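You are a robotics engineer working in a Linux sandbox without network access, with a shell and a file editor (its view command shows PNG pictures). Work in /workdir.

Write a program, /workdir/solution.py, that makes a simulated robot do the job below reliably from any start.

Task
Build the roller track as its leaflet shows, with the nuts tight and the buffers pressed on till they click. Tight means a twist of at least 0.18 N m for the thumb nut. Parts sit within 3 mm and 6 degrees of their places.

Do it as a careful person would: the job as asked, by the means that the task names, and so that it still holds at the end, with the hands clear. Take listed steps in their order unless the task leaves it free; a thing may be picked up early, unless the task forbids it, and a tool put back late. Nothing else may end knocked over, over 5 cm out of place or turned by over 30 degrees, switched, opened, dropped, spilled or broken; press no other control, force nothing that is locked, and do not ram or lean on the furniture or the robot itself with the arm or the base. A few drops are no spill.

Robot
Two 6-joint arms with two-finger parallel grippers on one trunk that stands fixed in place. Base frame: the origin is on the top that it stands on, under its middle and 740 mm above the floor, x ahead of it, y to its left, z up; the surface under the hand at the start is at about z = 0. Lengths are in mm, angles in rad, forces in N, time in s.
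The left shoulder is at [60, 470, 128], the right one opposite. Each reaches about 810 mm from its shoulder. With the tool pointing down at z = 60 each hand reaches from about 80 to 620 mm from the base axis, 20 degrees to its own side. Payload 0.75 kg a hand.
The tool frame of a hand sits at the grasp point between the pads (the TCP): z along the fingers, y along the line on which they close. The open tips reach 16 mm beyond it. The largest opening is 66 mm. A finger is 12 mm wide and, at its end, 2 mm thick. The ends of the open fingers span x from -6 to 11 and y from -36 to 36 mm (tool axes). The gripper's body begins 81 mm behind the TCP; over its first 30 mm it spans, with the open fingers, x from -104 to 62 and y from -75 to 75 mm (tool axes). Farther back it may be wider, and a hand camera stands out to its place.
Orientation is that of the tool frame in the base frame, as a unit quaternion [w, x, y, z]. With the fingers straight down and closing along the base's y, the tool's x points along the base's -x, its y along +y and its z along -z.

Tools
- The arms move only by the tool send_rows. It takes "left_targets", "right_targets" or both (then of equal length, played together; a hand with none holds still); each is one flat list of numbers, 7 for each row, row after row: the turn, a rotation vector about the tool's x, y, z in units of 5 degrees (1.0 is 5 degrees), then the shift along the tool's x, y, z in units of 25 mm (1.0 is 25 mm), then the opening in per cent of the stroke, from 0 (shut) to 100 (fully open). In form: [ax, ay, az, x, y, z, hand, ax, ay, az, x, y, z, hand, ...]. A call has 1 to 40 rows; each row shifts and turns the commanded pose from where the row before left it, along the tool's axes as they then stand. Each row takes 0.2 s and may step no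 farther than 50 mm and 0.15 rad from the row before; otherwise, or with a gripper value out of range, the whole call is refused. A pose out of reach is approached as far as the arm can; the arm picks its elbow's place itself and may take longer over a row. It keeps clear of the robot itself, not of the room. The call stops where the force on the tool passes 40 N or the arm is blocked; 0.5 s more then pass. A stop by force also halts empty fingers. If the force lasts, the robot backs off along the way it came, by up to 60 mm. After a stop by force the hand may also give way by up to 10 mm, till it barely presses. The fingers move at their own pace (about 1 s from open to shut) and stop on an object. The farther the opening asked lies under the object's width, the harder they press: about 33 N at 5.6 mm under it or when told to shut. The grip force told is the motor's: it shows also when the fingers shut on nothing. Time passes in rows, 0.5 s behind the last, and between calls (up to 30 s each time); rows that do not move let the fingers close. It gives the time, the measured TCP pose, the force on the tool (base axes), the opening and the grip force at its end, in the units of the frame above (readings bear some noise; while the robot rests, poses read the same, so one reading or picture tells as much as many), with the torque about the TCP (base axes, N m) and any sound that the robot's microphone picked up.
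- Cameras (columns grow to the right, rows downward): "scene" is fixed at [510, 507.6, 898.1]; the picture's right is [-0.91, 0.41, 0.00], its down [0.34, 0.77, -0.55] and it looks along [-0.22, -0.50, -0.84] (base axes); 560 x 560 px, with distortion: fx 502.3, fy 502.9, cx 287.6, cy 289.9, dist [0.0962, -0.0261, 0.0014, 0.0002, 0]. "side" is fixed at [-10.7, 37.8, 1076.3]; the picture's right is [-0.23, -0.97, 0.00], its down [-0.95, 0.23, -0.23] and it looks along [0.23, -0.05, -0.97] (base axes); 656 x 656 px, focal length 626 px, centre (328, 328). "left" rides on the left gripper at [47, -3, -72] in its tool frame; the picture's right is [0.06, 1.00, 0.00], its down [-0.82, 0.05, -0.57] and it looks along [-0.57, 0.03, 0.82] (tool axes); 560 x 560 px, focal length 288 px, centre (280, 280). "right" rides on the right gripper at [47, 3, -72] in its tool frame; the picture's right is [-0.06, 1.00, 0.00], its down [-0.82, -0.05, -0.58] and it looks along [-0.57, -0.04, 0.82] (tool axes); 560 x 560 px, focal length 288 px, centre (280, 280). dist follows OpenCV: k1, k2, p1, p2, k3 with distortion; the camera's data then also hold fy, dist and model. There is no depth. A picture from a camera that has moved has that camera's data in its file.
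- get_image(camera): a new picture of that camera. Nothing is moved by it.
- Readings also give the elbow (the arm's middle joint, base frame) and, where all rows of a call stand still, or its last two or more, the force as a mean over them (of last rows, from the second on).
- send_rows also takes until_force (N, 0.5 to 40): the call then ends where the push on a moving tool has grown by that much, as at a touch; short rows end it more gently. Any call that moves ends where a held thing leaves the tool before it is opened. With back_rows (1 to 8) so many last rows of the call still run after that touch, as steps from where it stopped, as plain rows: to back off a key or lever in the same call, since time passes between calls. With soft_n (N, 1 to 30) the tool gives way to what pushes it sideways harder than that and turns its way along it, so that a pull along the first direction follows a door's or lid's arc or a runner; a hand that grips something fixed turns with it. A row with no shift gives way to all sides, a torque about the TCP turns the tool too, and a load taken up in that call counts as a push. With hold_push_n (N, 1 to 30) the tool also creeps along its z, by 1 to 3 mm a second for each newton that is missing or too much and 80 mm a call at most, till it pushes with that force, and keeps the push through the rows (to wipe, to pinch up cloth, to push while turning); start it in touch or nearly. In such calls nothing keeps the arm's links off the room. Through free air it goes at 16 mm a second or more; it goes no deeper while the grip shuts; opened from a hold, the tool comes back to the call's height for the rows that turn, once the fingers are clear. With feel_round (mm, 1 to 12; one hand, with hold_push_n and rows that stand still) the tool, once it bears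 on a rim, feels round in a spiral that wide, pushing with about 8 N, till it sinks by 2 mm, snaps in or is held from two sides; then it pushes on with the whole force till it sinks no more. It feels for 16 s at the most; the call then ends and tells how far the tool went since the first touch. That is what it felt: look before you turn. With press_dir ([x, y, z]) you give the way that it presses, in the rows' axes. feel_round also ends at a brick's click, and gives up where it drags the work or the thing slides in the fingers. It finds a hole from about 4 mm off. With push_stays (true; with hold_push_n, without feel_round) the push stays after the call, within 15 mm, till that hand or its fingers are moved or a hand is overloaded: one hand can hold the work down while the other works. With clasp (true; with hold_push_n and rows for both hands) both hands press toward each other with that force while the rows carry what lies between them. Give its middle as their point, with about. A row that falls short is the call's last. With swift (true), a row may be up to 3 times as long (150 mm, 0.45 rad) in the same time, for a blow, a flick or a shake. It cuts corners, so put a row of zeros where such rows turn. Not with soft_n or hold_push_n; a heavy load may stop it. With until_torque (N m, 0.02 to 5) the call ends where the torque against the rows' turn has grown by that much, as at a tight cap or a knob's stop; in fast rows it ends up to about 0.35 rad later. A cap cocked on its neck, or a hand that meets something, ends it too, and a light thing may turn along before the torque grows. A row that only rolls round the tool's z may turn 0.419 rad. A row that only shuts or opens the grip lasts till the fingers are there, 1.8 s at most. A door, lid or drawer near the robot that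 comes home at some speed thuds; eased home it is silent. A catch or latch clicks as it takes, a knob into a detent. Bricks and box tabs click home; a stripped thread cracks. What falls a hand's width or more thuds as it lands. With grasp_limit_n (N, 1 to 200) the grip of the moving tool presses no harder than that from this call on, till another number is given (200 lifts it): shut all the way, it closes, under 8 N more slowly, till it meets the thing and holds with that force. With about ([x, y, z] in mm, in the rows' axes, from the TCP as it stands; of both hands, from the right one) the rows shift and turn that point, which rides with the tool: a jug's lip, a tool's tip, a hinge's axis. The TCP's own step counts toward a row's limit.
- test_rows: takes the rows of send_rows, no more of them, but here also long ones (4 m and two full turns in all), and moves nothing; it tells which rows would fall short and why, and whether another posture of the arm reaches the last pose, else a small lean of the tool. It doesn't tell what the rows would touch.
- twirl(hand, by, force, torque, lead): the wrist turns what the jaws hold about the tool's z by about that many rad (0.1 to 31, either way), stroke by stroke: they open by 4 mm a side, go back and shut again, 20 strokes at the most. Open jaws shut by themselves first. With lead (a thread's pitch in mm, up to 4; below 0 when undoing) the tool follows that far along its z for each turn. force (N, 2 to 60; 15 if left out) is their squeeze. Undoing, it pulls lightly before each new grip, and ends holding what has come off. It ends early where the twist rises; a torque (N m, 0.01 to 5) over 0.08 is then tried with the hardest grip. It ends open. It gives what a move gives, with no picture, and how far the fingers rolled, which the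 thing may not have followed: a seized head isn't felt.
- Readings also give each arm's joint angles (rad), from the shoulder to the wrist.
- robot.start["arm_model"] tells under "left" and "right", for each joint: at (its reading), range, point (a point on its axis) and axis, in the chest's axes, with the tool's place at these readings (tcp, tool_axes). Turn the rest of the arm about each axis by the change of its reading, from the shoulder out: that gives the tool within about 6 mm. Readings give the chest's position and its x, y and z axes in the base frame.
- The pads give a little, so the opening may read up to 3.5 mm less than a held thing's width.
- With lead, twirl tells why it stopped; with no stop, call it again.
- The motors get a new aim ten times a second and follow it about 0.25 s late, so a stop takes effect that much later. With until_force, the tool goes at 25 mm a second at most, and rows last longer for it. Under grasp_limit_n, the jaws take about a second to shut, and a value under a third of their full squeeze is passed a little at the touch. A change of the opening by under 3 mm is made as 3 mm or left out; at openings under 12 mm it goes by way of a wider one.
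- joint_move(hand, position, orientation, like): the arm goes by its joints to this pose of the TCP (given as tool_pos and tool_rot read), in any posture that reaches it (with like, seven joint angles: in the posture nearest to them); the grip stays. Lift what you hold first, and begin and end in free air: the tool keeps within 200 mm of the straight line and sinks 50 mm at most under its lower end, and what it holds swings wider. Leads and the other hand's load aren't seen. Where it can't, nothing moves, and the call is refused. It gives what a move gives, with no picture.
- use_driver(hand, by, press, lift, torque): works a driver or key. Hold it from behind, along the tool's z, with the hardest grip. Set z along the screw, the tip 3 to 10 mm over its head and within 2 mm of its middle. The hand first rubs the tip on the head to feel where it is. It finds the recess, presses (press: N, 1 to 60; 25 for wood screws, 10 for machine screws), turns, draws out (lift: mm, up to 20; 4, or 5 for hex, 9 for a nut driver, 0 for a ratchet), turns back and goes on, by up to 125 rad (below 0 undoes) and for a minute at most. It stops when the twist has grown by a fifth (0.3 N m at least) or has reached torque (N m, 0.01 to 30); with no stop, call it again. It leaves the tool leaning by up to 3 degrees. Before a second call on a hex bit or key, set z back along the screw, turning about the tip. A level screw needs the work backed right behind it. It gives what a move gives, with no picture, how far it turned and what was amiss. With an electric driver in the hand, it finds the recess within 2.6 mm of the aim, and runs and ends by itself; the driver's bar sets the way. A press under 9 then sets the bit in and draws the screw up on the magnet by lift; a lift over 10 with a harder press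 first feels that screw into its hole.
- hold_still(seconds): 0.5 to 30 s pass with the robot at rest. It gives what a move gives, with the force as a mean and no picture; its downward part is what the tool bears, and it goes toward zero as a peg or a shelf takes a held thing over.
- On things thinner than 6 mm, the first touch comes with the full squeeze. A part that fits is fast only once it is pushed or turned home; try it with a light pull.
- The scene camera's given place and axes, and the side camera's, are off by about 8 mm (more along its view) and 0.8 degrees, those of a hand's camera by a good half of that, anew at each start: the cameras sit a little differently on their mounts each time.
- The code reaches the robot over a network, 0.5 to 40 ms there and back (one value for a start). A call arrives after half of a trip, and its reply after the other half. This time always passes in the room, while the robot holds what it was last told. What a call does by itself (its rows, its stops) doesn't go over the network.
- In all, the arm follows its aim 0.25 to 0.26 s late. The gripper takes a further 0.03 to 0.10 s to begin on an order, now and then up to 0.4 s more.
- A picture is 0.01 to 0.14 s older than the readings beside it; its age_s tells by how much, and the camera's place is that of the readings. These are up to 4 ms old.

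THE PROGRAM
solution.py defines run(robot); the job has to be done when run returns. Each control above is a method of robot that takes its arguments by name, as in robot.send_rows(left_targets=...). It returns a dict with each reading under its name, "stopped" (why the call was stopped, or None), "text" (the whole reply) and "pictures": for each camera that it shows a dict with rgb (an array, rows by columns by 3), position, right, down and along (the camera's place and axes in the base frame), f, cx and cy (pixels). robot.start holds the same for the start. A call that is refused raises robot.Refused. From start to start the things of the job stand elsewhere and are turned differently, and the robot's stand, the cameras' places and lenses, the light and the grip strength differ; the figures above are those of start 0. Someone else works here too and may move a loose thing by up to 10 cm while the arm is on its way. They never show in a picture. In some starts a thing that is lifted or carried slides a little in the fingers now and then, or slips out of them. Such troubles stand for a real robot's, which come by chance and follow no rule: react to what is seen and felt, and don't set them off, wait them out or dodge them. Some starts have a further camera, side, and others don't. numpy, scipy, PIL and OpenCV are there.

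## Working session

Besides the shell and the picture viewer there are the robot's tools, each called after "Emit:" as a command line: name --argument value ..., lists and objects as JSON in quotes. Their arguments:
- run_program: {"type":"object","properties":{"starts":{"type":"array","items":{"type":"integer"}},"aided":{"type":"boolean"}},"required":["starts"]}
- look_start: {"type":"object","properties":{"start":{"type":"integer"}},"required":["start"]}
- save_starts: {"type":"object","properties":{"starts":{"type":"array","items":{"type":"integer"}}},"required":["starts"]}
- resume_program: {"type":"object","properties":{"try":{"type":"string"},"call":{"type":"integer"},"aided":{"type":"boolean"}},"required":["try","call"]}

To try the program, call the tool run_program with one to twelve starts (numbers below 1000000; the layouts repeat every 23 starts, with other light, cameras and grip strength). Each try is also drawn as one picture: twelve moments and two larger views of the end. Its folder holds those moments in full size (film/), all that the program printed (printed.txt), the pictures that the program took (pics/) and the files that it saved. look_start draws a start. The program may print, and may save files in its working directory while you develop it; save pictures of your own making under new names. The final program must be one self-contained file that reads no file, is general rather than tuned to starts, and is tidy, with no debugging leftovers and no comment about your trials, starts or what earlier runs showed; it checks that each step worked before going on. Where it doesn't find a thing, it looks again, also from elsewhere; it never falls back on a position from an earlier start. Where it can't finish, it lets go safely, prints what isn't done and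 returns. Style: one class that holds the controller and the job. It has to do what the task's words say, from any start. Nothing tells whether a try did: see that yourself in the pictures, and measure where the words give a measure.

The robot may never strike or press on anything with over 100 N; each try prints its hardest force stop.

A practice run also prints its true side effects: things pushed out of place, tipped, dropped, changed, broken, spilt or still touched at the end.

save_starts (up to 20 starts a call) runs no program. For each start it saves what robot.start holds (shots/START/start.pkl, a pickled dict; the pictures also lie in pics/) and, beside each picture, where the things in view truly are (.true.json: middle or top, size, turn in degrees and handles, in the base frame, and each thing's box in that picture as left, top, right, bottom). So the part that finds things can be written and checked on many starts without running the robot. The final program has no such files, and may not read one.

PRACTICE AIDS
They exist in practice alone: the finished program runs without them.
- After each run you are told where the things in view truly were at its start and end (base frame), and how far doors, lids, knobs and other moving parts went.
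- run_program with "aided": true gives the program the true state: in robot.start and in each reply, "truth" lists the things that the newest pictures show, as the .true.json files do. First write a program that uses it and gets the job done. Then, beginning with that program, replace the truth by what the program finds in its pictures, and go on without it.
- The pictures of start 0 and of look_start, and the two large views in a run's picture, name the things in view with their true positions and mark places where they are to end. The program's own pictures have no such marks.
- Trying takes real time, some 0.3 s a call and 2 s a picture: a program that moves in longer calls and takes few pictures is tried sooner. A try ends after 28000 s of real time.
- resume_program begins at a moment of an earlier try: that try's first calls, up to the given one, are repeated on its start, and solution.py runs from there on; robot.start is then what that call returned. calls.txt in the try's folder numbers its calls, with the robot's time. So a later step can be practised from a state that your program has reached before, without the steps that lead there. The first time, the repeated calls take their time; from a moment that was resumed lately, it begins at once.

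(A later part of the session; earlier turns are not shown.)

```bash
cd /workdir && cat dev/src/5_finding.py dev/src/6_planning.py
```

```text
    # ---- calibration

    def look(self, hand, masked=True):
        arm = self.arms[hand]
        picture = self.robot.get_image(camera=hand)["pictures"][hand]
        view = make_view(picture, arm.camera, self.reading[hand + "_grip_width"] if masked else None, arm.wood)
        view.hand, view.joints = hand, self.joints(hand)
        view.pose = self.tool(hand) @ arm.camera
        return view

    def find_mount(self, hand):
        """Find the camera's place on the hand from the fingers' edges at two openings."""
        arm = self.arms[hand]
        pose, doubt = inv(arm.mount), arm.mount_doubt
        for gap in (STROKE, 30):
            self.send(hand, [], gap, rest=1)
            view, outline = self.look(hand, masked=False), finger_outline(self.reading[hand + "_grip_width"])
            fit = locate(view, outline, pose, doubt, tries=3000)
            fit = refine(view, outline, pose, doubt, fit.pose, rounds=((2, 0.6), (2, 0.5)))
            if fit.score > 0.7:
                pose, doubt = fit.pose, inv(inv(doubt) + 2 * fit.information)
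        arm.mount, arm.mount_doubt = inv(pose), doubt + np.diag([0.1, 0.05, 0.15, 5e-4, 5e-4, 5e-4]) ** 2
        self.adopt(self.errors)
        self.send(hand, [], STROKE, rest=1)

    def expect(self, view, frame):
        """The frame's pose in a view by the present errors, and how it changes with each of them."""
        def predict(errors):
            offsets, camera, stand = self.model(view.hand, errors)
            return (inv(stand @ forward(view.hand, view.joints + offsets) @ camera)
                    @ frame @ twist([*errors[36:38], 0, 0, 0, errors[38]]))

        pose = predict(self.errors)
        return pose, np.transpose([untwist(inv(pose) @ predict(self.errors + 1e-4 * one)) / 1e-4 for one in np.eye(39)])

    def adjust(self, views, frame):
        """Fit both arms' errors and the frame's place to all views of it. Gives their covariance."""
        prior = np.diag(([0.02, 0.015, 0.015, 0.06, 0.025, 0.06] + [1] * 6 + [1.5] * 3 + [0.007] * 3) * 2
                        + [25, 25, 0.1]) ** 2
        prior[6:12, 6:12], prior[24:30, 24:30] = self.arms["left"].mount_doubt, self.arms["right"].mount_doubt
        for settled in (False, False, True):
            information, pull = inv(prior), -inv(prior) @ self.errors
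            for view in views:
                pose, effect = self.expect(view, frame)
                miss = untwist(inv(pose) @ view.fit.pose)
                weight = inv(inv(view.fit.information + 1e-6 * np.eye(6)) + spread([0.15] * 3 + [6e-4] * 3, inv(pose)))
                weight /= max(1, settled * miss @ weight @ miss / 15)
                information += effect.T @ weight @ effect
                pull += effect.T @ weight @ miss
            self.adopt(self.errors + np.linalg.solve(information, pull))
        self.frame = frame @ twist([*self.errors[36:38], 0, 0, 0, self.errors[38]])
        return inv(information)

    def vantage(self, hand, point, yaw, pitch, roll, away):
        """A pose from which the camera sees a point, as near to the asked one as the arm reaches safely."""
        clearance, home = self.gauge(hand, STROKE), (np.array([250, -300 * SIDE[hand], 0]) - point) * (1, 1, 0)
        for back, less, rise in sorted(grid(range(0, 300, 15), range(0, 40, 8), range(0, 80, 20)),
                                       key=lambda change: change @ (1, 3, 1.5)):
            pose = turn(Z * yaw * DEG) @ turn(Y * (pitch - less) * DEG) @ turn(X * roll * DEG) @ DOWN
            pose = shift(point + home / norm(home) * back + Z * rise) @ pose @ shift(0.42 * away, 0, -0.9 * away)
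            if self.room(hand, pose) > 0.02 and clearance(self.posture(hand, pose)) > 10:
                return pose
        raise RuntimeError(f"the {hand} arm can't get a view")

    def heading(self, hand, point):
        return np.arctan2(*(point - SHOULDER[hand])[1::-1]) / DEG

    def spot_frame(self, view, error):
        """Search a whole view for the frame; error is how far off the camera's pose may be, in mm."""
        fits = []
        for guess in frame_guesses(view):
            pose = inv(view.pose) @ guess
            doubt = spread([8, 8, 0.1, 1e-3, 1e-3, 0.04], np.eye(4)) + spread([error] * 3 + [error / 170] * 3, inv(pose))
            fits.append(locate(view, FRAME, pose, doubt, self.blockers(view, on_frame=guess), tries=3000))
        return max((fit for fit in fits if fit.score > 0.72 and fit.count > 150), key=lambda fit: fit.score, default=None)

    def find_frame(self, hands, error):
        for hand, point, yaw in itertools.product(hands, ((230, -40), (200, 60), (260, -140)), (0, 40)):
            self.park(OTHER[hand])
            self.travel(hand, self.vantage(hand, np.r_[point, 40], yaw * SIDE[hand], 25, 0, 210), STROKE)
            view = self.look(hand)
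            fit = self.spot_frame(view, error)
            if fit:
                return upright(view.pose @ fit.pose)
        raise RuntimeError("the frame can't be found")

    def calibrate(self):
        """Learn each arm's true geometry from eight views of the frame. Gives the views, or None if they disagree."""
        frame = self.find_frame(("right", "left"), 5)
        views, self.errors[36:] = [], 0
        doubt = self.adjust(views, frame)
        for hand in ("right", "left"):
            self.park(OTHER[hand])
            side, middle = SIDE[hand], self.frame[:3, 3] + 40 * Z
            out = self.heading(hand, middle) * side
            for yaw, pitch, roll, away, beyond in (
                    (0, 30, 0, 200, -30), (-20, 5, 15, 130, -40), (10, 20, 25, 130, 40), (out - 60, 20, 10, 150, -70),
                    (out, 25, 0, 190, 0), (out, 0, 0, 130, -20), (out + 50, 10, -15, 140, -50),
                    (out + 50, 20, 25, 130, 30)):
                self.travel(hand, self.vantage(hand, middle + Y * beyond * side, yaw * side, pitch, roll * side, away))
                self.send(hand, [], rest=1)
                view = self.look(hand)
                pose, effect = self.expect(view, frame)
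                fit = locate(view, FRAME, pose, 1.5 * effect @ doubt @ effect.T + np.diag([0.3] * 3 + [1e-3] * 3) ** 2,
                             tries=3000)
                view.fit = refine(view, FRAME, fit.pose, 100 * np.eye(6), fit.pose, rounds=((3, 1), (2, 0.6)))
                if view.fit.score > 0.72:
                    views.append(view)
                    doubt = self.adjust(views, frame)
            if sum(view.hand == hand for view in views) < 6:
                return None
        for view in views:
            view.pose = self.tool(view.hand, view.joints) @ self.arms[view.hand].camera
        for hand, arm in self.arms.items():
            arm.wood = np.median([view.wood for view in views if view.hand == hand], 0)
        return views

    # ---- finding the parts

    def blockers(self, view, without=None, on_frame=None):
        """Shapes that may hide something in a view, posed in the camera's axes: all things, or just the parts that
        would hide the frame if it had the pose on_frame."""
        parts = [part for part in self.parts if part is not without]
        things = [(part.kind.shape, self.place(part) if on_frame is None or part.seat is None or part.hand
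                   else on_frame @ part.seat) for part in parts]
        if on_frame is None:
            things += [(FRAME, self.frame)] + [part.holder for part in self.parts if part.holder]
        return [(shape, inv(view.pose) @ pose) for shape, pose in things]

    def fit_part(self, view, name, pose, sigmas, without=None):
        """Fit a part near a pose that is known to these deviations along and about the base's axes."""
        kind, others = KINDS[name], self.blockers(view, without)
        if name in HOLDERS and not (without and without.holder) and pose[2, 3] < kind.rests[0][1] + 3:
            others.append((HOLDERS[name], inv(view.pose) @ pose))
        fit = locate(view, kind.shape, inv(view.pose) @ pose, spread(sigmas, inv(facing(pose))), others, tries=600)
        fit.good = fit.score > 0.62 and fit.count >= 24 and colour_share(view, kind, fit.pose, others) > 0.7
        fit.range, fit.pose = norm(fit.pose[:3, 3]), view.pose @ fit.pose
        return fit

    def fits_there(self, kind, pose, without=None):
        """Whether a part could be at a pose without running into what is known."""
        balls = apply(pose, kind.balls[:, :3])
        return all((distance(shape, apply(inv(at), balls)) - kind.balls[:, 3]).min() > -5
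                   for shape, at in self.things(without) if shape is not TRAY and (without is None or not without.holder
                                                                                   or shape is not without.holder[0]))

    def sightings(self, view, name, rests, without=None):
        """All good fits in a view of a kind of part that lies in one of these ways, and isn't something else."""
        kind, fits = KINDS[name], []
        for lying, height, size, heights in rests:
            for spot in blobs(from_above(view, kind.colour, heights)[0], size):
                pose = shift(Z * height) @ spot @ lying
                if self.on_table(pose[:3, 3]) and self.fits_there(kind, pose, without):
                    swing = np.clip(3 / size[0], 0.02, 0.1) if size[0] > size[1] else 1e-3
                    fits.append(self.fit_part(view, name, pose, [3, 3, 0.6, 0.004, 0.004, swing], without))
        return [fit for fit in fits if fit.good]

    def on_table(self, point):
        shape, pose = self.fixtures["leaflet"]
        local = apply(inv(pose), point)
        return point[0] > -40 and point[1] < 420 and not (local[0] > -5 and abs(local[1]) < 215 and shape is LEAFLET)

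    def find_leaflet(self, views):
        """Fit the leaflet's board, starting from where its white foot meets the table."""
        fits = []
        for view in views:
            white = from_above(view, "white", (0,))[0] & (MAP[..., 0] > 470) & (MAP[..., 0] < 620)
            white = cv2.morphologyEx(white.astype(np.uint8), cv2.MORPH_OPEN, np.ones((9, 2), np.uint8)) > 0
            white &= abs(MAP[..., 1] + 90) < 300
            rows = np.flatnonzero(white.any(1))
            if len(rows) > 60:
                foot = MAP[rows, white[rows].argmax(1)]
                for y in (foot[:, 1].min() + 215, foot[:, 1].max() - 215):
                    pose = shift(np.percentile(foot[:, 0], 30), y, 0) @ LEAFLET_LEAN
                    fit = locate(view, LEAFLET, inv(view.pose) @ pose,
                                 spread([5, 10, 0.5, 0.003, 0.01, 0.04], inv(facing(pose))), self.blockers(view))
                    fits.append((fit.score * min(fit.count, 80) * (fit.score > 0.6), view.pose @ fit.pose))
        merit, pose = max(fits, key=lambda entry: entry[0], default=(0, None))
        if merit > 25:
            self.fixtures["leaflet"] = LEAFLET, pose

    def find_walls(self, views):
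        """The walls to the right and ahead stand where the table's wood is last seen."""
        wood, covered = np.sum([from_above(view, "wood", (0,)) for view in views], 0)
        right = MAP[:, 0, 1][wood[:, 150:].sum(1) > 0.4 * covered[:, 150:].sum(1) + 20].min(initial=-550)
        ahead = MAP[0, :, 0][wood[:220].sum(0) > 0.4 * covered[:220].sum(0) + 10].max(initial=690)
        self.fixtures["walls"] = walls(right, ahead), np.eye(4)

    def glance(self, hand, point, yaw=0):
        """A view from well above of the table round a point."""
        point = np.r_[point[:2], 0]
        self.park(OTHER[hand])
        self.travel(hand, self.vantage(hand, point, self.heading(hand, point) + yaw, 18, 0, 215), STROKE)
        return self.look(hand)

    def take_stock(self, views):
        """List the parts that these views show. Tells whether they are all there."""
        self.parts = []
        self.fixtures.pop("tray", None)
        unseen = self.fixtures.pop("unseen")
        for name in sorted(KINDS, key=lambda name: -KINDS[name].rests[0][2][0]):
            fits = [fit for view in views for fit in self.sightings(view, name, KINDS[name].rests)]
            for _ in range(KINDS[name].count):
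                if fits:
                    groups = [[fit for fit in fits if norm(fit.pose[:, 3] - one.pose[:, 3]) < 14] for one in fits]
                    group = max(groups, key=lambda group: sum(fit.score - 0.5 for fit in group))
                    best = max(group, key=lambda fit: fit.score * min(fit.count, 60) ** 0.3 / fit.range ** 0.2)
                    self.parts.append(Record(name=name, kind=KINDS[name], pose=best.pose, seat=None, hand=None, grip=None,
                                             holder=(HOLDERS[name], best.pose) if name in HOLDERS else None, done=False))
                    fits = [fit for fit in fits if distance(KINDS[name].shape,
                                                            apply(inv(best.pose), fit.pose[None, :3, 3]))[0] > 4]
        racked = [part.pose for part in self.parts if "roller" in part.name and part.pose[2, 3] > 18]
        if racked:
            self.fixtures["tray"] = TRAY, shift(*np.mean(racked, 0)[:2, 3], 0) @ facing(upright(racked[0]))
        self.fixtures["unseen"] = unseen
        return len(self.parts) == sum(kind.count for kind in KINDS.values())

    def survey(self, views):
        """Look over the table till all parts are found, from other sides where some are missing."""
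        for yaw in (0, 60, -60):
            for hand, points in (("left", ((440, 70), (420, 290), (240, 270))),
                                 ("right", ((120, -60), (130, -230), (290, -250), (450, -80), (480, -260),
                                            (620, -400), (460, -430), (290, -430)))):
                views += [self.glance(hand, np.array(point), yaw) for point in points]
            self.find_leaflet(views)
            self.find_walls(views)
            if self.take_stock(views):
                break
        del self.fixtures["unseen"]


    # ---- planning

    def spot_pose(self, spot):
        return spot.pose if spot.seat is None else self.frame @ spot.seat

    def stance(self, hand, part, pose, grip, plumb=False):
        """The best tool pose for holding a part by a grip at a pose, with its cost; None if there is none."""
        kind, options, best = part.kind, [], None
        for same in kind.alike:
            tool = pose @ same @ inv(grip)
            lean = np.arccos(max(-tool[2, 2], -1) * 0.999999)
            if lean < (5 if plumb else 62) * DEG and self.room(hand, tool) > 0.02:
                room = min(self.room(hand, each) for each in (tool, shift(Z * kind.lift) @ tool, tool @ STANDOFF))
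                if room > 0.02:
                    options.append(((lean / 0.6) ** 2 + 0.08 / room, tool))
        clearance = options and self.gauge(hand, kind.width + kind.play, without=(part,), alone=True)
        for cost, tool in sorted(options, key=lambda option: option[0]):
            if best and cost > best.cost - 0.2:
                break
            spare = clearance(self.posture(hand, tool))
            if spare > 0.5:
                spare = min(spare, *(clearance(self.posture(hand, each)) - extra for each, extra in (
                    (tool @ shift(Z * -15), 0), (tool @ STANDOFF, 3), (shift(Z * kind.lift) @ tool, 2))))
            if spare > 0.5 and (best is None or cost + 2 / spare < best.cost):
                best = Record(hand=hand, grip=grip, tool=tool, cost=cost + 2 / spare)
        return best

    def stances(self, part, pose, choices, plumb=False):
        """For those of the choices of hand and grip that serve at a pose, the stance."""
        found = {key: self.stance(key[0], part, pose, grip, plumb) for key, grip in choices.items()}
        return {key: stance for key, stance in found.items() if stance}

    def free_spots(self, part, count=8):
        """Roomy places on the table, those that both arms reach first."""
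        points = grid(range(90, 460, 15), range(-330, 200, 15), [15])
        free = np.min([distance(shape, apply(inv(pose), points)) for shape, pose in self.things(part)], 0)
        reach = cdist(points, list(SHOULDER.values())).max(1)
        merit, spots = np.minimum(free, 70) - 0.5 * (reach - 560).clip(0), []
        for point in points[free > 30][np.argsort(-merit[free > 30])]:
            if len(spots) < count and all(norm(point - other) > 50 for other in spots):
                spots.append(point)
        return [point * (1, 1, 0) for point in spots]

    def stopovers(self, part, takers):
        """Places where a part can change hands or grips: a free slot, a spot on the table, or in the air."""
        if "roller" in part.name:
            taken = [self.place(other)[:3, 3] for other in self.parts]
            return [Record(seat=slot, air=False) for slot in SLOTS
                    if norm(taken - (self.frame @ slot)[:3, 3], axis=1).min() > 25]
        if part.name in HOLDERS:
            return [Record(seat=None, pose=shift(x, y, 190) @ ACROSS, air=True) for x, y in ((300, 0), (360, 0), (300, -80))]
        lying, height = part.kind.rests[0][:2]
        return [Record(seat=None, air=False,
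                       pose=shift(point + Z * height) @ turn(Z * (self.heading(hand, point) + 180) * DEG) @ lying)
                for point in self.free_spots(part) for hand in takers]

    def plan(self, part, seat):
        """How to take a part (stance), where to bring it next (spot) and, in the air, who takes it there (taker)."""
        kind = part.kind
        choices = {(hand, number): grip for hand in SIDE for number, (grip, _) in enumerate(grips(part.name))}
        extra = {key: grips(part.name)[key[1]][1] for key in choices}
        if part.hand:
            starts = {(part.hand, -1): Record(hand=part.hand, grip=part.grip, cost=0)}
            choices[part.hand, -1], extra[part.hand, -1] = part.grip, 0
        else:
            starts = self.stances(part, self.place(part), choices)
        ends = self.stances(part, self.frame @ seat, choices, plumb=part.name == "thumb nut")
        plans = [Record(stance=starts[key], spot=Record(seat=seat, air=False), cost=starts[key].cost + end.cost + extra[key])
                 for key, end in ends.items() if key in starts]
        for spot in self.stopovers(part, {hand for hand, _ in ends}) if starts and ends else ():
            least = min(start.cost for start in starts.values()) + min(end.cost for end in ends.values()) + STOPOVER
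            if any(plan.cost < least + (plan.spot.seat is not seat) * 2.5 for plan in plans):
                break
            there = self.stances(part, self.spot_pose(spot), {key: choices[key] for key in {*starts, *ends}})
            for first, second in itertools.product(starts.keys() & there.keys(), ends.keys() & there.keys()):
                pair = there[first], there[second]
                if not spot.air or first[0] != second[0] and 3 < apart(*(
                        self.body(one.hand, self.posture(one.hand, one.tool), kind.width + kind.play) for one in pair)):
                    plans.append(Record(stance=starts[first], spot=spot, giver=pair[0], taker=pair[1], cost=(
                        starts[first].cost + pair[0].cost + pair[1].cost + ends[second].cost + extra[first]
                        + extra[second] + STOPOVER)))
        if not plans:
            raise RuntimeError(f"no way to bring the {part.name} to its place")
        return min(plans, key=lambda plan: plan.cost)
```

```bash
cd /workdir && cat dev/src/7_job.py dev/src/9_end.py dev/wrapper.py dev/harness.py dev/show.py
```

```text
    # ---- measuring up close

    def sense_frame(self, view, moved=1.5):
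        """Measure the frame anew in a view, so that a nudge or an error of the arm doesn't count."""
        guess = inv(view.pose) @ upright(self.frame)
        doubt = (spread([moved, moved, 0.1, 2e-4, 2e-4, moved / 150], np.eye(4))
                 + spread([0.6] * 3 + [0.003] * 3, inv(guess)))
        fit = locate(view, FRAME, guess, doubt, self.blockers(view, on_frame=self.frame), tries=600)
        if fit.score > 0.62 and fit.count > 50:
            self.frame = view.pose @ fit.pose
        elif moved < 5:
            return self.sense_frame(view, 12)
        return fit

    def sense_part(self, view, part):
        """Measure a part anew where it lies."""
        pose = self.place(part)
        swing = 1e-3 if part.name == "thumb nut" else np.clip(2.5 / part.kind.shape.high.max(), 0.015, 0.06)
        fit = self.fit_part(view, part.name, pose, [2.5, 2.5, 0.8, 0.004, 0.004, swing], part)
        if not fit.good:
            part.lost = True
            raise RuntimeError(f"the {part.name} isn't where it was")
        part.pose, part.seat = fit.pose, None
        return fit

    def sense_grip(self, view, part):
        """Measure how a part sits in the fingers."""
        camera, sigmas = self.arms[part.hand].camera, [1.2, 0.3, 1.2, 0.004, 0.025, 0.004]
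        fit = locate(view, part.kind.shape, inv(camera) @ part.grip,
                     spread(sigmas, inv(part.grip) @ shift(PAD)), self.blockers(view, part), tries=600)
        if fit.score > 0.55 and fit.count > 15:
            part.grip = camera @ fit.pose
        return fit

    # ---- handling

    def settle(self, hand, target, point=PAD, within=0.4):
        for _ in range(5):
            miss = self.move(hand, target, point)
            if norm(miss * (1, 1, 0.4)) < within:
                break
        return miss

    def holding(self, hand, part):
        return -4 < self.reading[hand + "_grip_width"] - part.kind.width < 2

    def grasp(self, part, stance):
        """Close the fingers on a part, after a look at it from two distances."""
        hand, kind, tool = stance.hand, part.kind, stance.tool
        same = inv(self.place(part)) @ tool @ stance.grip
        self.travel(hand, tool @ STANDOFF, kind.width + kind.play)
        for back, within in ((22, 0.8), (0, 0.6)):
            self.sense_part(self.look(hand), part)
            if norm(untwist(inv(stance.tool) @ part.pose @ same @ inv(stance.grip)) * (1, 1, 1, 60, 60, 60)) > 7:
                raise RuntimeError(f"the {part.name} lies differently than planned for")
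            self.settle(hand, part.pose @ same @ inv(stance.grip) @ shift(Z * -back), within=within)
        slip = untwist(inv(shift(PAD)) @ inv(self.tool(hand)) @ part.pose @ same @ inv(stance.grip) @ shift(PAD))
        self.send(hand, [], 0, rest=1)
        if not self.holding(hand, part):
            raise RuntimeError(f"the fingers missed the {part.name}")
        part.hand, self.arms[hand].load = hand, part
        part.grip = shift(PAD) @ twist(slip * (1, 0, 1, 0, 1, 0)) @ inv(shift(PAD)) @ stance.grip

    def release(self, hand, width):
        """Open the fingers and draw them back."""
        self.arms[hand].load = None
        self.send(hand, [], width, rest=1)
        self.move(hand, self.tool(hand) @ STANDOFF, step=12)

    def pick(self, part, stance):
        self.park(OTHER[stance.hand])
        self.grasp(part, stance)
        self.move(stance.hand, shift(Z * part.kind.lift) @ self.tool(stance.hand), step=8)
        if not self.holding(stance.hand, part):
            raise RuntimeError(f"the {part.name} slipped out")

    def hand_over(self, part, plan):
        giver = part.hand
        self.travel(giver, plan.giver.tool)
        self.sense_grip(self.look(giver), part)
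        part.pose, part.seat, part.hand = self.place(part), None, None
        try:
            self.grasp(part, plan.taker)
        finally:
            part.hand = part.hand or giver
        self.release(giver, part.kind.width + part.kind.play)
        self.park(giver)

    def set_down(self, part, spot, last):
        """Bring a held part over its spot, line it up by sight and lower it; where it catches, try a little aside."""
        hand, kind = part.hand, part.kind
        stance = self.stance(hand, part, self.spot_pose(spot), part.grip, plumb=last and part.name == "thumb nut")
        if stance is None:
            raise RuntimeError(f"the {part.name} can't be set down as it is held")
        same = inv(self.spot_pose(spot)) @ stance.tool @ part.grip
        foot = apply(inv(stance.tool), self.spot_pose(spot)[:3, 3] + Z * kind.shape.low[2])
        depth = kind.depth if spot.seat is not None else 2

        def lower(height, within=9., aside=(0, 0)):
            goal = self.spot_pose(spot)
            self.settle(hand, goal @ shift(*aside, 0) @ inv(goal) @ shift(Z * height) @ goal @ same @ inv(part.grip),
                        foot, within)

        def sense():
            view = self.look(hand)
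            self.sense_grip(view, part)
            if spot.seat is not None:
                self.sense_frame(view)
            return self.place(part)[2, 3] - self.spot_pose(spot)[2, 3]

        self.park(OTHER[hand])
        self.travel(hand, shift(Z * kind.lift) @ stance.tool)
        for aside in NUDGES:
            sense()
            lower(depth + 5, 0.8)
            sense()
            lower(depth + 2, 0.35, aside)
            lower(max(depth - 7, -1), 2, aside)
            if sense() < max(depth - 3.5, 1.5):
                break
            lower(depth + 8)
        else:
            raise RuntimeError(f"the {part.name} won't go in")
        if depth > 6:
            lower(-1, 2)
        if last and part.name == "buffer":
            self.press_on(part)
        if last and part.name == "thumb nut":
            self.tighten(part)
        part.hand, part.seat, part.pose = None, spot.seat, self.spot_pose(spot)
        self.release(hand, kind.width + kind.play)
        view = self.look(hand)
        if spot.seat is not None:
            self.sense_frame(view)
        self.sense_part(view, part)
        if last:
            miss = untwist(inv(self.spot_pose(spot)) @ part.pose)
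            if norm(miss[:3]) < 2.5:
                part.seat, part.done = spot.seat, True

    def press_on(self, part):
        hand = part.hand
        self.move(hand, shift(Z * -15) @ self.tool(hand), step=3)

    def tighten(self, part):
        self.call("twirl", hand=part.hand, by=31, force=15, torque=0.25, lead=1.5)
        self.resync(part.hand)

    def mount(self, name, seat):
        """Bring a part of this name to its seat."""
        part = min((part for part in self.parts if part.name == name and not part.done),
                   key=lambda part: norm(self.place(part)[:, 3] - (self.frame @ seat)[:, 3]))
        for _ in range(4):
            plan = self.plan(part, seat)
            if part.hand is None:
                self.pick(part, plan.stance)
            if plan.spot.air:
                self.hand_over(part, plan)
            else:
                self.set_down(part, plan.spot, plan.spot.seat is seat)
            if part.done:
                return

    def prepare(self):
        for hand in ("right", "left"):
            self.park(hand)
            self.find_mount(hand)
        views = self.calibrate() or self.calibrate()
        if views is None:
            raise RuntimeError("the arms can't be calibrated")
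        self.survey(views)

    def build(self):
        if not self.parts:
            self.prepare()
        for name, seats in STEPS.items():
            for seat in sorted(seats, key=lambda seat: (self.frame @ seat)[1, 3]):
                if not any(part.done and np.allclose(part.seat, seat) for part in self.parts):
                    self.mount(name, seat)
        for hand in SIDE:
            self.park(hand)

def run(robot):
    TrackBuilder(robot).build()
import sys; sys.path.insert(0,'/workdir/dev')
from harness import *
def run(robot):
    b=Dev(Proxy(robot))
    try:
        import json
        r=json.load(open('/workdir/dev/resume.json'))
        if r and robot.start['time']>0:
            b.restore(pickle.load(open(f'/workdir/runs/{r[0]}/ck/{r[1]}.pkl','rb')));b.robot.n=r[1]
        b.build();b.checkpoint('end')
    except Exception: log(traceback.format_exc());b.checkpoint('failed');print('failed')
"""Development wrapper: logs, overlays, checkpoints."""
import pickle,time,os,sys,traceback,glob
import numpy as np, cv2
import main
from main import *
np.set_printoptions(linewidth=200,suppress=True,precision=2)
LOG=open('log.txt','w',buffering=1)
def log(*a): print(*a,file=LOG)
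def six(T): return (untwist(T)*[1,1,1,57.3,57.3,57.3]).round(1)
class Proxy:
    def __init__(s,r): s.r=r;s.n=0;s.start=r.start;s.Refused=r.Refused;s.last=None;s.truth=r.start.get('truth');s.t0=time.time()
    def __getattr__(s,name):
        f=getattr(s.r,name)
        def g(**k):
            s.n+=1;o=f(**k)
            if name=='get_image': s.last=o['pictures'][k['camera']];s.truth=o.get('truth')
            else:
                extra=[l for l in o['text'].split('\n') if l and not l.startswith(('left_','right_','time:','chest','left joints allow','right joints allow','stops so far','stopped in'))]
                if extra or o.get('stopped'): log(f'  [{s.n}] {name}',{a:b for a,b in k.items() if 'targets' not in a},'STOPPED' if o.get('stopped') else '',o.get('stopped') or '',extra)
            return o
        return g
def draw(view,items,rgb,k=1):
    im=np.clip(cv2.resize(rgb[:,:,::-1],None,fx=k,fy=k,interpolation=cv2.INTER_CUBIC)*1.3,0,255).astype(np.uint8)
    for j,(s,T,others) in enumerate(items):
        e=visible_edges(view,s,T,others);t=e.normals[:,::-1]*[1,-1]
        for a,b in zip((e.pixels+.5)*k-.5,t): cv2.line(im,tuple(np.rint((a-b*1.2)*16).astype(int)),tuple(np.rint((a+b*1.2)*16).astype(int)),[(0,0,255),(0,255,0),(255,0,255),(255,255,0)][j%4],1,cv2.LINE_AA,4)
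    return im
class Dev(TrackBuilder):
    def state(s):
        d={k:v for k,v in s.__dict__.items() if k not in('robot',)};d['reading']={k:v for k,v in s.reading.items() if k not in('pictures','truth')}
        d['fixtures']={k:(next((n for n in('TRAY','LEAFLET','ROBOT') if getattr(main,n) is sh),sh),p) for k,(sh,p) in s.fixtures.items()}
        memo={}
        def light(p):
            if id(p) not in memo: memo[id(p)]=Record(**{**p.__dict__,'kind':None,'holder':p.holder and p.holder[1].tolist()})
            return memo[id(p)]
        d['parts']=[light(p) for p in s.parts];d['arms']={h:Record(**{**a.__dict__,'load':a.load and light(a.load)}) for h,a in s.arms.items()}
        return d
    def restore(s,d):
        s.__dict__.update(d);s.fixtures={k:(getattr(main,sh) if isinstance(sh,str) else sh,p) for k,(sh,p) in s.fixtures.items()}
        for p in s.parts: p.kind=KINDS[p.name];p.holder=p.holder and (HOLDERS[p.name],np.array(p.holder))
    def checkpoint(s,tag=''):
        os.makedirs('ck',exist_ok=True);pickle.dump(s.state(),open(f'ck/{s.robot.n}.pkl','wb'));log(f'== checkpoint {s.robot.n} t={s.reading["time"]} real={time.time()-s.robot.t0:.0f} cpu={time.process_time():.0f}',tag)
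    def look(s,hand,masked=True):
        v=super().look(hand,masked);v.n=s.robot.n;os.makedirs('v',exist_ok=True);p=s.robot.last
        pickle.dump(dict(png=cv2.imencode('.jpg',p['rgb'],[cv2.IMWRITE_JPEG_QUALITY,98,cv2.IMWRITE_JPEG_SAMPLING_FACTOR,cv2.IMWRITE_JPEG_SAMPLING_FACTOR_444])[1],f=p['f'],cx=p['cx'],cy=p['cy'],hand=hand,joints=v.joints,pose=v.pose,gap=s.reading[hand+'_grip_width'] if masked else None,state=s.state(),truth=s.robot.truth),open(f'v/{v.n}.pkl','wb'))
        return v
    def _n(s): return f'[{s.robot.n}]'
    def sense_frame(s,view,moved=1.5):
        a=s.frame;f=super().sense_frame(view,moved);log(f'    {s._n()} frame {f.score:.2f}/{f.count} d',six(inv(a)@s.frame));return f
    def sense_grip(s,view,part):
        a=part.grip;f=super().sense_grip(view,part);log(f'    {s._n()} grip {f.score:.2f}/{f.count} d',six(s.arms[part.hand].camera@f.pose@inv(a)),'w',s.reading[part.hand+'_grip_width'],'in frame',(inv(s.frame)@s.place(part))[:3,3].round(1));return f
    def fit_part(s,view,name,pose,sigmas,without=None):
        f=super().fit_part(view,name,pose,sigmas,without)
        if without is not None: log(f'    {s._n()} part {f.score:.2f}/{f.count} {f.good} d',six(inv(facing(pose)@inv(pose)@f.pose@inv(facing(pose)))@np.eye(4))*-1)
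        return f
    def settle(s,hand,target,point=PAD,within=.4):
        n=s.robot.n;m=super().settle(hand,target,point,within);log(f'    {s._n()} settle {s.robot.n-n}x miss',m.round(1),'rot',six(inv(s.tool(hand))@target)[3:],'F',s.reading[hand+'_contact_force']);return m
    def plan(s,part,seat):
        s.checkpoint(part.name);p=super().plan(part,seat);log(f'  plan {part.name} at {s.place(part)[:3,3].round()} {p.stance.hand} cost {p.cost:.1f} tilt {np.arccos(-p.stance.grip[2,2]*.99999)/DEG:.0f}','direct' if p.spot.seat is seat else f'via {s.spot_pose(p.spot)[:3,3].round()}');return p
def load_view(run,n,b=None):
    d=pickle.load(open(f'/workdir/runs/{run}/v/{n}.pkl','rb'));rgb=cv2.imdecode(d['png'],1)
    own=b is None
    if own: b=Dev.__new__(Dev);b.restore(d['state'])
    v=make_view(dict(rgb=rgb,f=d['f'],cx=d['cx'],cy=d['cy']),b.arms[d['hand']].camera,d['gap'],getattr(b.arms[d['hand']],'wood',None));v.rgb=rgb;v.hand=d['hand'];v.joints=d['joints'];v.n=n;v.truth=d['truth']
    v.pose=b.tool(v.hand,v.joints)@b.arms[v.hand].camera
    return v,b
def load_ck(run,n):
    b=Dev.__new__(Dev);b.restore(pickle.load(open(f'/workdir/runs/{run}/ck/{n}.pkl','rb')));return b
def compare(b,truth):
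    out=[]
    for t in truth:
        c=[b.frame[:3,3]+38*Z] if t['name']=='track frame' else [b.place(p)[:3,3] for p in b.parts if p.name in t['name']]
        d=min((x-t['centre'] for x in c),key=norm,default=None);out.append(f"{t['name'].split()[-1]}{d.round(1) if d is not None else None}")
    return ' '.join(out)
"""show.py run n n ... : overlays of frame and parts on saved views"""
from harness import *
run=sys.argv[1];ims=[];k=float(os.environ.get('K',.9));crop=os.environ.get('C')
for n in map(int,sys.argv[2:]):
    v,b=load_view(run,n);back=inv(v.pose);items=[(FRAME,back@b.frame,b.blockers(v,on_frame=b.frame))] if b.frame is not None else []
    items+=[(p.kind.shape,back@b.place(p),b.blockers(v,p)) for p in b.parts]
    im=draw(v,items if not os.environ.get('RAW') else [],v.rgb,k)
    if crop: x0,y0,x1,y1=(int(float(c)*k) for c in crop.split(','));im=im[y0:y1,x0:x1].copy()
    cv2.putText(im,str(n),(4,16),0,.5,(255,255,0),1);ims.append(im)
w=max(1,1600//ims[0].shape[1]);ims+=[ims[0]*0]*(-len(ims)%w if len(ims)>w else 0)
cv2.imwrite('/tmp/a.png',np.vstack([np.hstack(ims[i:i+w]) for i in range(0,len(ims),w)]))
```

View /workdir/start0/pics/000_scene.png

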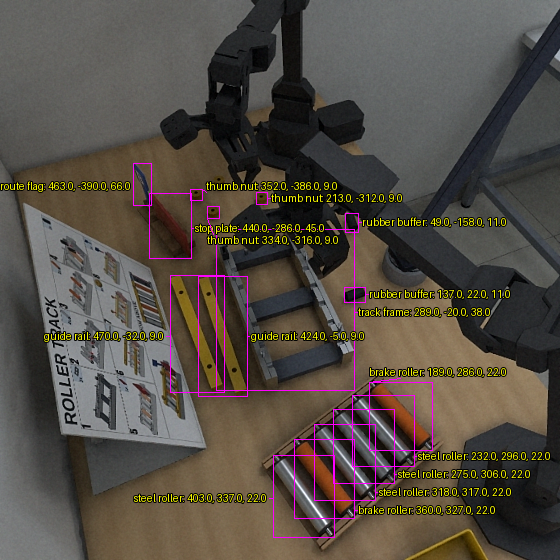

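```bash
cd /workdir && ls runs && cat runs/010_start7/log.txt | cut -c1-220 | head -150
```

```text
003_start1
004_start0
005_start0
005_start10
005_start5
006_start0
007_start1
008_start1
008_start10
008_start5
009_start15
009_start7
010_start15
010_start7
011_start7
012_start7
013_start7
== checkpoint 86 t=125.7 real=99 cpu=29 steel roller
  plan steel roller at [351. 247.  22.] left cost 1.5 tilt 0 direct
    [89] part 0.87/75 True d [ 0.6  0.3 -0.4  0.1 -0.   0.1]
    [94] settle 5x miss [0.4 0.5 1.8] rot [-0.4  0.5 -0.4] F [-0.3, -0.1, 1.8]
    [95] part 0.87/68 True d [-0.1 -0.4  0.2 -0.   0.   0.2]
    [100] settle 5x miss [-0.4  1.1 -0.1] rot [ 0.   0.1 -0.1] F [-3.0, 1.8, 0.9]
    [104] grip 0.77/48 d [ 0.2 -0.   0.1 -0.  -0.4 -0. ] w 27.0 in frame [36.7  1.2 73.1]
    [104] frame 0.84/184 d [ 0.   0.1  0.3  0.1 -0.  -0. ]
    [109] settle 5x miss [ 0.9 -1.2  6.1] rot [-0.7  0.1  0. ] F [0.0, 0.5, -3.3]
    [110] grip 0.81/48 d [ 0.4 -0.1 -0.3 -0.  -0.1 -0.1] w 27.0 in frame [39.3 -0.4 54.3]
    [110] frame 0.86/143 d [ 0.1  0.   0.  -0.1  0.  -0.1]
    [115] settle 5x miss [-1.2  0.5 -0.6] rot [0.1 0.2 0.1] F [2.8, -6.2, -0.4]
    [116] settle 1x miss [-0.3  0.4 -3. ] rot [ 0.1 -0.1  0. ] F [2.2, -5.9, -1.3]
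    [117] grip 0.80/48 d [0.  0.  0.  0.  0.1 0. ] w 27.0 in frame [41.   0.3 51.2]
    [117] frame 0.86/144 d [-0.2  0.1 -0.3 -0.  -0.   0. ]
    [119] settle 2x miss [-0.3  0.3 -3.5] rot [ 0.5 -0.3 -0.4] F [0.6, -0.5, 0.1]
    [122] frame 0.84/226 d [ 0.1 -0.2  0.1  0.1 -0.   0. ]
    [122] part 0.78/70 True d [ 0.2  0.4  0.4 -0.   0.1  0. ]
== checkpoint 122 t=174.2 real=130 cpu=32 steel roller
  plan steel roller at [265. 261.  22.] left cost 1.5 tilt 0 direct
    [124] part 0.85/68 True d [-0.5  0.  -0.2 -0.   0.   0. ]
    [126] settle 2x miss [0.6 0.1 0.5] rot [-0.2 -0.2 -0. ] F [-2.7, 2.6, 0.1]
    [127] part 0.87/66 True d [ 0.1 -0.1  0.1 -0.   0.  -0. ]
    [129] settle 2x miss [-0.1 -0.4  0.7] rot [ 0.2 -0.3  0.1] F [0.3, 0.6, 2.1]
    [133] grip 0.89/48 d [ 0.   0.  -0.5  0.   0.  -0. ] w 27.0 in frame [-6.8  0.5 75.2]
    [133] frame 0.88/135 d [ 0.3 -0.   0.  -0.1 -0.   0. ]
    [138] settle 5x miss [-0.7  1.1 -3.3] rot [ 0.1 -0.3 -0.2] F [-1.1, 6.0, -2.1]
    [139] grip 0.90/48 d [ 0.2  0.  -0.1  0.  -0.  -0. ] w 27.0 in frame [-4.4  0.8 63.6]
    [139] frame 0.90/114 d [-0.3  0.1 -0.  -0.1  0.   0. ]
    [144] settle 5x miss [0.1 0.8 2. ] rot [ 0.1 -0.2 -0. ] F [0.4, 0.2, 0.1]
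    [145] settle 1x miss [-0.1  1.5 -3.1] rot [ 0.5 -0.3 -0.1] F [0.1, -1.6, -0.2]
    [146] grip 0.87/48 d [ 0.2 -0.  -0.1 -0.  -0.1  0. ] w 27.0 in frame [-4.1  0.2 51.4]
    [146] frame 0.91/88 d [ 0.1  0.  -0.2 -0.  -0.1  0. ]
    [147] settle 1x miss [-0.8 -0.  -1.9] rot [ 0.1 -0.3 -0.1] F [1.0, -0.5, 3.9]
    [150] frame 0.87/208 d [ 0.1 -0.4  0.3  0.   0.  -0.1]
    [150] part 0.85/76 True d [ 0.3  0.3  0.7  0.  -0.   0. ]
== checkpoint 150 t=205.2 real=156 cpu=36 steel roller
  plan steel roller at [222. 267.  22.] left cost 0.9 tilt 0 direct
    [152] part 0.73/75 True d [-0.7 -0.6 -0.8  0.  -0.   0. ]
    [154] settle 2x miss [-0.1 -0.7  0.7] rot [-0.3 -0.  -0.2] F [-0.9, -0.3, 1.0]
    [155] part 0.77/68 True d [ 0.3  0.5  0.7 -0.   0.   0.1]
    [157] settle 2x miss [-0.2  0.1  0.6] rot [ 0.3 -0.1 -0.2] F [0.0, -0.6, 2.8]
    [161] grip 0.89/48 d [-0.2 -0.   0.1 -0.  -0.2 -0.3] w 27.0 in frame [-95.1   0.4  79.6]
    [161] frame 0.85/109 d [ 0.   0.3 -0.4 -0.   0.   0. ]
    [162] settle 1x miss [0.2 0.3 0.4] rot [-0.  -0.5  0.2] F [0.1, -0.2, 0.5]
    [163] grip 0.85/48 d [ 0.1  0.  -0.1  0.   0.  -0. ] w 27.0 in frame [-97.2  -0.2  59.9]
    [163] frame 0.85/88 d [-0.2  0.2  0.1  0.  -0.   0.1]
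    [167] settle 4x miss [-0.   0.1  0.4] rot [-0.   0.5 -0.5] F [-2.1, 3.7, -1.9]
    [168] settle 1x miss [ 0.8 -1.1 -2.4] rot [-0.2 -0.  -0. ] F [1.7, -1.0, 1.9]
    [169] grip 0.81/49 d [-0.4 -0.1  0.1 -0.   0.1  0. ] w 27.0 in frame [-98.7  -1.2  50.5]
    [169] frame 0.85/85 d [ 0.2 -0.3  0.  -0.   0.1 -0.1]
    [170] settle 1x miss [ 0.8 -0.1 -1.1] rot [-0.1 -0.1  0.1] F [-0.4, 2.0, 3.9]
    [173] frame 0.89/156 d [-0.  -0.1  0.  -0.1  0.  -0. ]
    [173] part 0.68/74 True d [-1.  -0.3 -0.1 -0.   0.   0.1]
== checkpoint 173 t=232.1 real=178 cpu=39 steel roller
  plan steel roller at [178. 272.  22.] left cost 1.1 tilt 0 direct
    [175] part 0.84/76 True d [-0.5  0.7 -0.6  0.1 -0.   0. ]
    [178] settle 3x miss [0.2 0.3 0.2] rot [ 0.  -0.  -0.3] F [0.2, -0.3, 1.0]
    [179] part 0.85/68 True d [ 0.  -0.1  0.2  0.1 -0.  -0. ]
    [180] settle 1x miss [-0.  -0.3 -0.9] rot [-0.4 -0.1 -0.1] F [0.0, -0.4, 2.8]
    [184] grip 0.89/49 d [-0.2  0.  -1.1  0.  -0.2 -0. ] w 27.0 in frame [-142.2    0.5   78.6]
    [184] frame 0.90/74 d [-0.2  0.2 -0.3  0.   0.1  0.1]
    [189] settle 5x miss [0.2 0.7 2.1] rot [ 0.1 -0.1  0. ] F [0.2, 0.2, -1.0]
    [190] grip 0.85/49 d [-0.1  0.   0.   0.   0.1 -0. ] w 27.0 in frame [-143.    -0.2   58.1]
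    [190] frame 0.89/77 d [ 0.2 -0.3  0.   0.  -0.  -0.1]
    [195] settle 5x miss [ 1.4 -0.3  2.3] rot [ 0.3 -0.  -0.1] F [1.3, -1.4, -0.2]
    [196] settle 1x miss [-0.5  0.5 -4.5] rot [-0.3 -0.1 -0.1] F [-0.2, -1.0, 0.5]
    [197] grip 0.88/49 d [ 0.   0.  -0.   0.  -0.1 -0. ] w 27.0 in frame [-143.2    0.5   52.6]
    [197] frame 0.88/79 d [-0.1  0.1 -0.1  0.   0.1 -0. ]
    [198] settle 1x miss [-2.1 -0.8  6. ] rot [ 0.4 -0.1  0.3] F [-0.2, -0.2, -3.0]
    [199] grip 0.85/49 d [-0.   0.   0.   0.   0.1 -0. ] w 27.0 in frame [-144.2    2.2   57.2]
    [199] frame 0.88/77 d [ 0.1  0.4  0.2 -0.  -0.1  0.1]
    [204] settle 5x miss [-0.9  0.  -2.6] rot [-0.1  0.2 -0.2] F [2.1, -3.2, -1.8]
    [205] grip 0.87/49 d [ 0.1 -0.  -0.1 -0.  -0.2  0. ] w 27.0 in frame [-143.6    0.8   62.9]
    [205] frame 0.91/74 d [-0.  -0.2  0.1 -0.   0.  -0. ]
    [210] settle 5x miss [0.4 0.3 1.4] rot [-0.2 -0.1  0.1] F [0.4, -1.6, -0.6]
    [211] settle 1x miss [-1.1 -0.8 -1.7] rot [0.2 0.2 0. ] F [-0.4, 1.0, -0.1]
    [212] grip 0.83/49 d [-0.  -0.   0.1 -0.   0.   0. ] w 27.0 in frame [-144.3    1.1   49.9]
    [212] frame 0.90/73 d [ 0.1  0.1 -0.3  0.   0.   0. ]
    [213] settle 1x miss [-0.9  0.5 -1.7] rot [-0.4  0.  -0.1] F [-1.2, 2.0, 3.2]
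    [216] frame 0.88/149 d [-0.2 -0.2  0.1 -0.  -0.  -0. ]
    [216] part 0.78/75 True d [ 0.4 -0.3  0.6 -0.   0.   0. ]
== checkpoint 216 t=272.2 real=212 cpu=43 brake roller
  plan brake roller at [309. 255.  22.] left cost 5.1 tilt 0 via [291. -24.  43.]
    [218] part 0.91/69 True d [-0.2 -0.3 -0.4  0.  -0.  -0. ]
    [221] settle 3x miss [-0.4  0.1  0.8] rot [-0.2 -0.1  0.2] F [-2.2, 1.4, -0.5]
    [222] part 0.89/66 True d [ 0.2 -0.3 -0.2 -0.   0.   0.1]
    [227] settle 5x miss [0.7 0.9 1.2] rot [-0.1  0.4 -0. ] F [-0.2, 0.7, 1.0]
    [231] grip 0.93/48 d [-0.6  0.1 -0.   0.   0.3  0.1] w 27.0 in frame [-51.8  -3.2  74.3]
    [231] frame 0.89/26 d [-0.  0.  0.  0.  0.  0.]
    [231] frame 0.89/26 d [-0.  0.  0.  0.  0.  0.]
    [236] settle 5x miss [ 0.4 -0.3  3.4] rot [-0.4 -0.2 -0. ] F [-0.1, 0.5, -3.8]
    [237] grip 0.92/48 d [ 0.  -0.  -0.1 -0.   0.   0. ] w 27.0 in frame [-51.7  -0.4  56.8]
    [237] frame 0.93/29 d [-0.  0.  0.  0.  0.  0.]
    [237] frame 0.93/29 d [-0.  0.  0.  0.  0.  0.]
    [242] settle 5x miss [-0.4 -0.3  0.2] rot [-0.2  0.2  0.2] F [2.3, -6.0, -0.9]
    [243] settle 1x miss [ 0.1  0.4 -2.1] rot [ 0.2  0.2 -0.3] F [3.5, -6.0, -1.1]
    [244] grip 0.92/48 d [-0.  0.  0. -0. -0. -0.] w 27.0 in frame [-51.2  -0.1  50.3]
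    [244] frame 0.93/32 d [-0.  0.  0.  0.  0.  0.]
    [244] frame 0.93/32 d [-0.  0.  0.  0.  0.  0.]
    [245] settle 1x miss [ 0.5 -0.1 -1.8] rot [0.5 0.1 0.1] F [1.7, -2.0, 7.5]
    [248] frame 0.90/97 d [ 0.3  0.2  0.5  0.  -0.1 -0. ]
    [248] part 0.87/75 True d [ 0.   0.1  0.7 -0.   0.   0.1]
== checkpoint 248 t=307.0 real=240 cpu=47 brake roller
  plan brake roller at [291. -24.  44.] right cost 1.0 tilt 0 direct
    [251] part 0.86/75 True d [-0.8  0.4 -0.4  0.  -0.1  0. ]
    [255] settle 4x miss [-0.5  0.1  0.6] rot [ 0.2 -0.1  0. ] F [-3.4, -6.2, -1.2]
    [256] part 0.86/66 True d [ 0.3 -0.2  0.5 -0.   0.  -0. ]
    [258] settle 2x miss [-0.4 -0.1  0.3] rot [ 0.1 -0.2 -0.1] F [1.1, 1.4, 0.6]
    [262] grip 0.88/48 d [-0.6  0.1 -1.1  0.   1.   0. ] w 27.0 in frame [85.5  2.1 76. ]
    [262] frame 0.87/97 d [-0.2 -0.2 -0.1 -0.   0.1 -0. ]
    [265] settle 3x miss [ 0.3 -0.4  1.3] rot [-0.3  0.2 -0.1] F [0.3, 0.0, -0.1]
    [266] grip 0.91/48 d [ 0.3  0.  -0.   0.  -0.  -0. ] w 27.0 in frame [86.1 -0.7 59. ]
    [266] frame 0.84/106 d [ 0.  -0.1  0.   0.1 -0.   0.1]
    [269] settle 3x miss [0.1 0.  0.1] rot [-0.1  0.   0. ] F [0.1, -0.3, 0.0]
    [270] settle 1x miss [ 0.3 -0.6 -2.1] rot [-0.1  0.2  0. ] F [0.9, -0.1, 2.0]
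    [271] grip 0.91/48 d [ 0.  -0.  -0.1 -0.  -0.   0. ] w 27.0 in frame [86.  -0.3 50.3]
    [271] frame 0.84/102 d [0.1 0.1 0.1 0.  0.  0. ]
    [272] settle 1x miss [ 0.4  0.3 -1.6] rot [ 0.1  0.2 -0.1] F [0.5, -0.1, 4.4]
    [275] frame 0.85/169 d [-0.1  0.1  0.2 -0.  -0.  -0.1]
    [275] part 0.85/75 True d [-0.7  0.2  0.6  0.  -0.   0.1]
== checkpoint 275 t=348.1 real=272 cpu=51 brake roller
  plan brake roller at [134. 279.  22.] left cost 1.2 tilt 0 direct
    [278] part 0.86/74 True d [-0.3  0.4 -0.5 -0.   0.   0. ]
    [280] settle 2x miss [-0.4 -0.1  1. ] rot [-0.2  0.2  0.1] F [-0.7, 0.7, 1.2]
    [281] part 0.90/66 True d [ 0.1 -0.2 -0.1 -0.   0.   0.1]
    [285] settle 4x miss [-0.3  0.1  1. ] rot [-0.1 -0.1 -0.1] F [-1.0, 0.9, 0.1]
    [289] grip 0.93/48 d [-0.5  0.   0.1  0.   0.4 -0.1] w 27.0 in frame [-53.8  -1.2  74.7]
    [289] frame 0.84/32 d [-0.  0.  0.  0.  0. -0.]
    [289] frame 0.84/32 d [-0.  0.  0.  0.  0. -0.]
    [290] settle 1x miss [-0.2  0.8  0.3] rot [0.  0.1 0.1] F [-1.5, 1.1, -0.2]
    [291] grip 0.92/48 d [-0.  0. -0.  0.  0. -0.] w 27.0 in frame [-50.7   0.2  59.9]
    [291] frame 0.92/28 d [-0.  0.  0.  0.  0. -0.]
    [291] frame 0.92/28 d [-0.  0.  0.  0.  0. -0.]
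    [296] settle 5x miss [-0.3  0.6 -0.5] rot [-0.   0.2 -0.1] F [0.2, -1.8, 0.2]
    [297] settle 1x miss [ 0.7 -0.6  0.5] rot [0.  0.3 0. ] F [0.7, -2.1, 0.5]
    [298] grip 0.90/48 d [ 0.2 -0.  -0.1 -0.   0.  -0. ] w 27.0 in frame [-52.1  -0.5  47.8]
    [298] frame 0.93/33 d [-0.  0.  0.  0.  0. -0.]
    [298] frame 0.93/33 d [-0.  0.  0.  0.  0. -0.]
    [299] settle 1x miss [-0.5 -0.  -1.7] rot [0.1 0.1 0. ] F [0.8, -0.8, 0.2]
    [302] frame 0.91/77 d [-0.1  0.  -0.4 -0.1  0.  -0.1]
    [302] part 0.89/74 True d [ 0.  -0.4  0.   0.  -0.1  0. ]
== checkpoint 302 t=380.1 real=298 cpu=55 buffer
  plan buffer at [ 241. -328.   11.] right cost 4.6 tilt 45 direct
    [305] part 0.79/68 True d [-0.4 -0.1 -0.4 -0.  -0.1  0.1]
    [308] settle 3x miss [ 0.3 -0.2  0.1] rot [-0.1  0.1 -0. ] F [0.0, -4.1, 0.7]
    [309] part 0.78/68 True d [-0.4  0.2  0.1 -0.  -0.  -0.1]
    [311] settle 2x miss [-0.1 -0.2 -1. ] rot [-0.  -0.2 -0.4] F [0.2, 0.7, 1.5]
    [315] grip 0.71/32 d [-0.5  0.  -0.3 -0.   0.2 -0. ] w 19.0 in frame [130.4 -27.9  87.5]
    [315] frame 0.89/123 d [ 0.1  0.1  0.1  0.  -0.   0. ]
```

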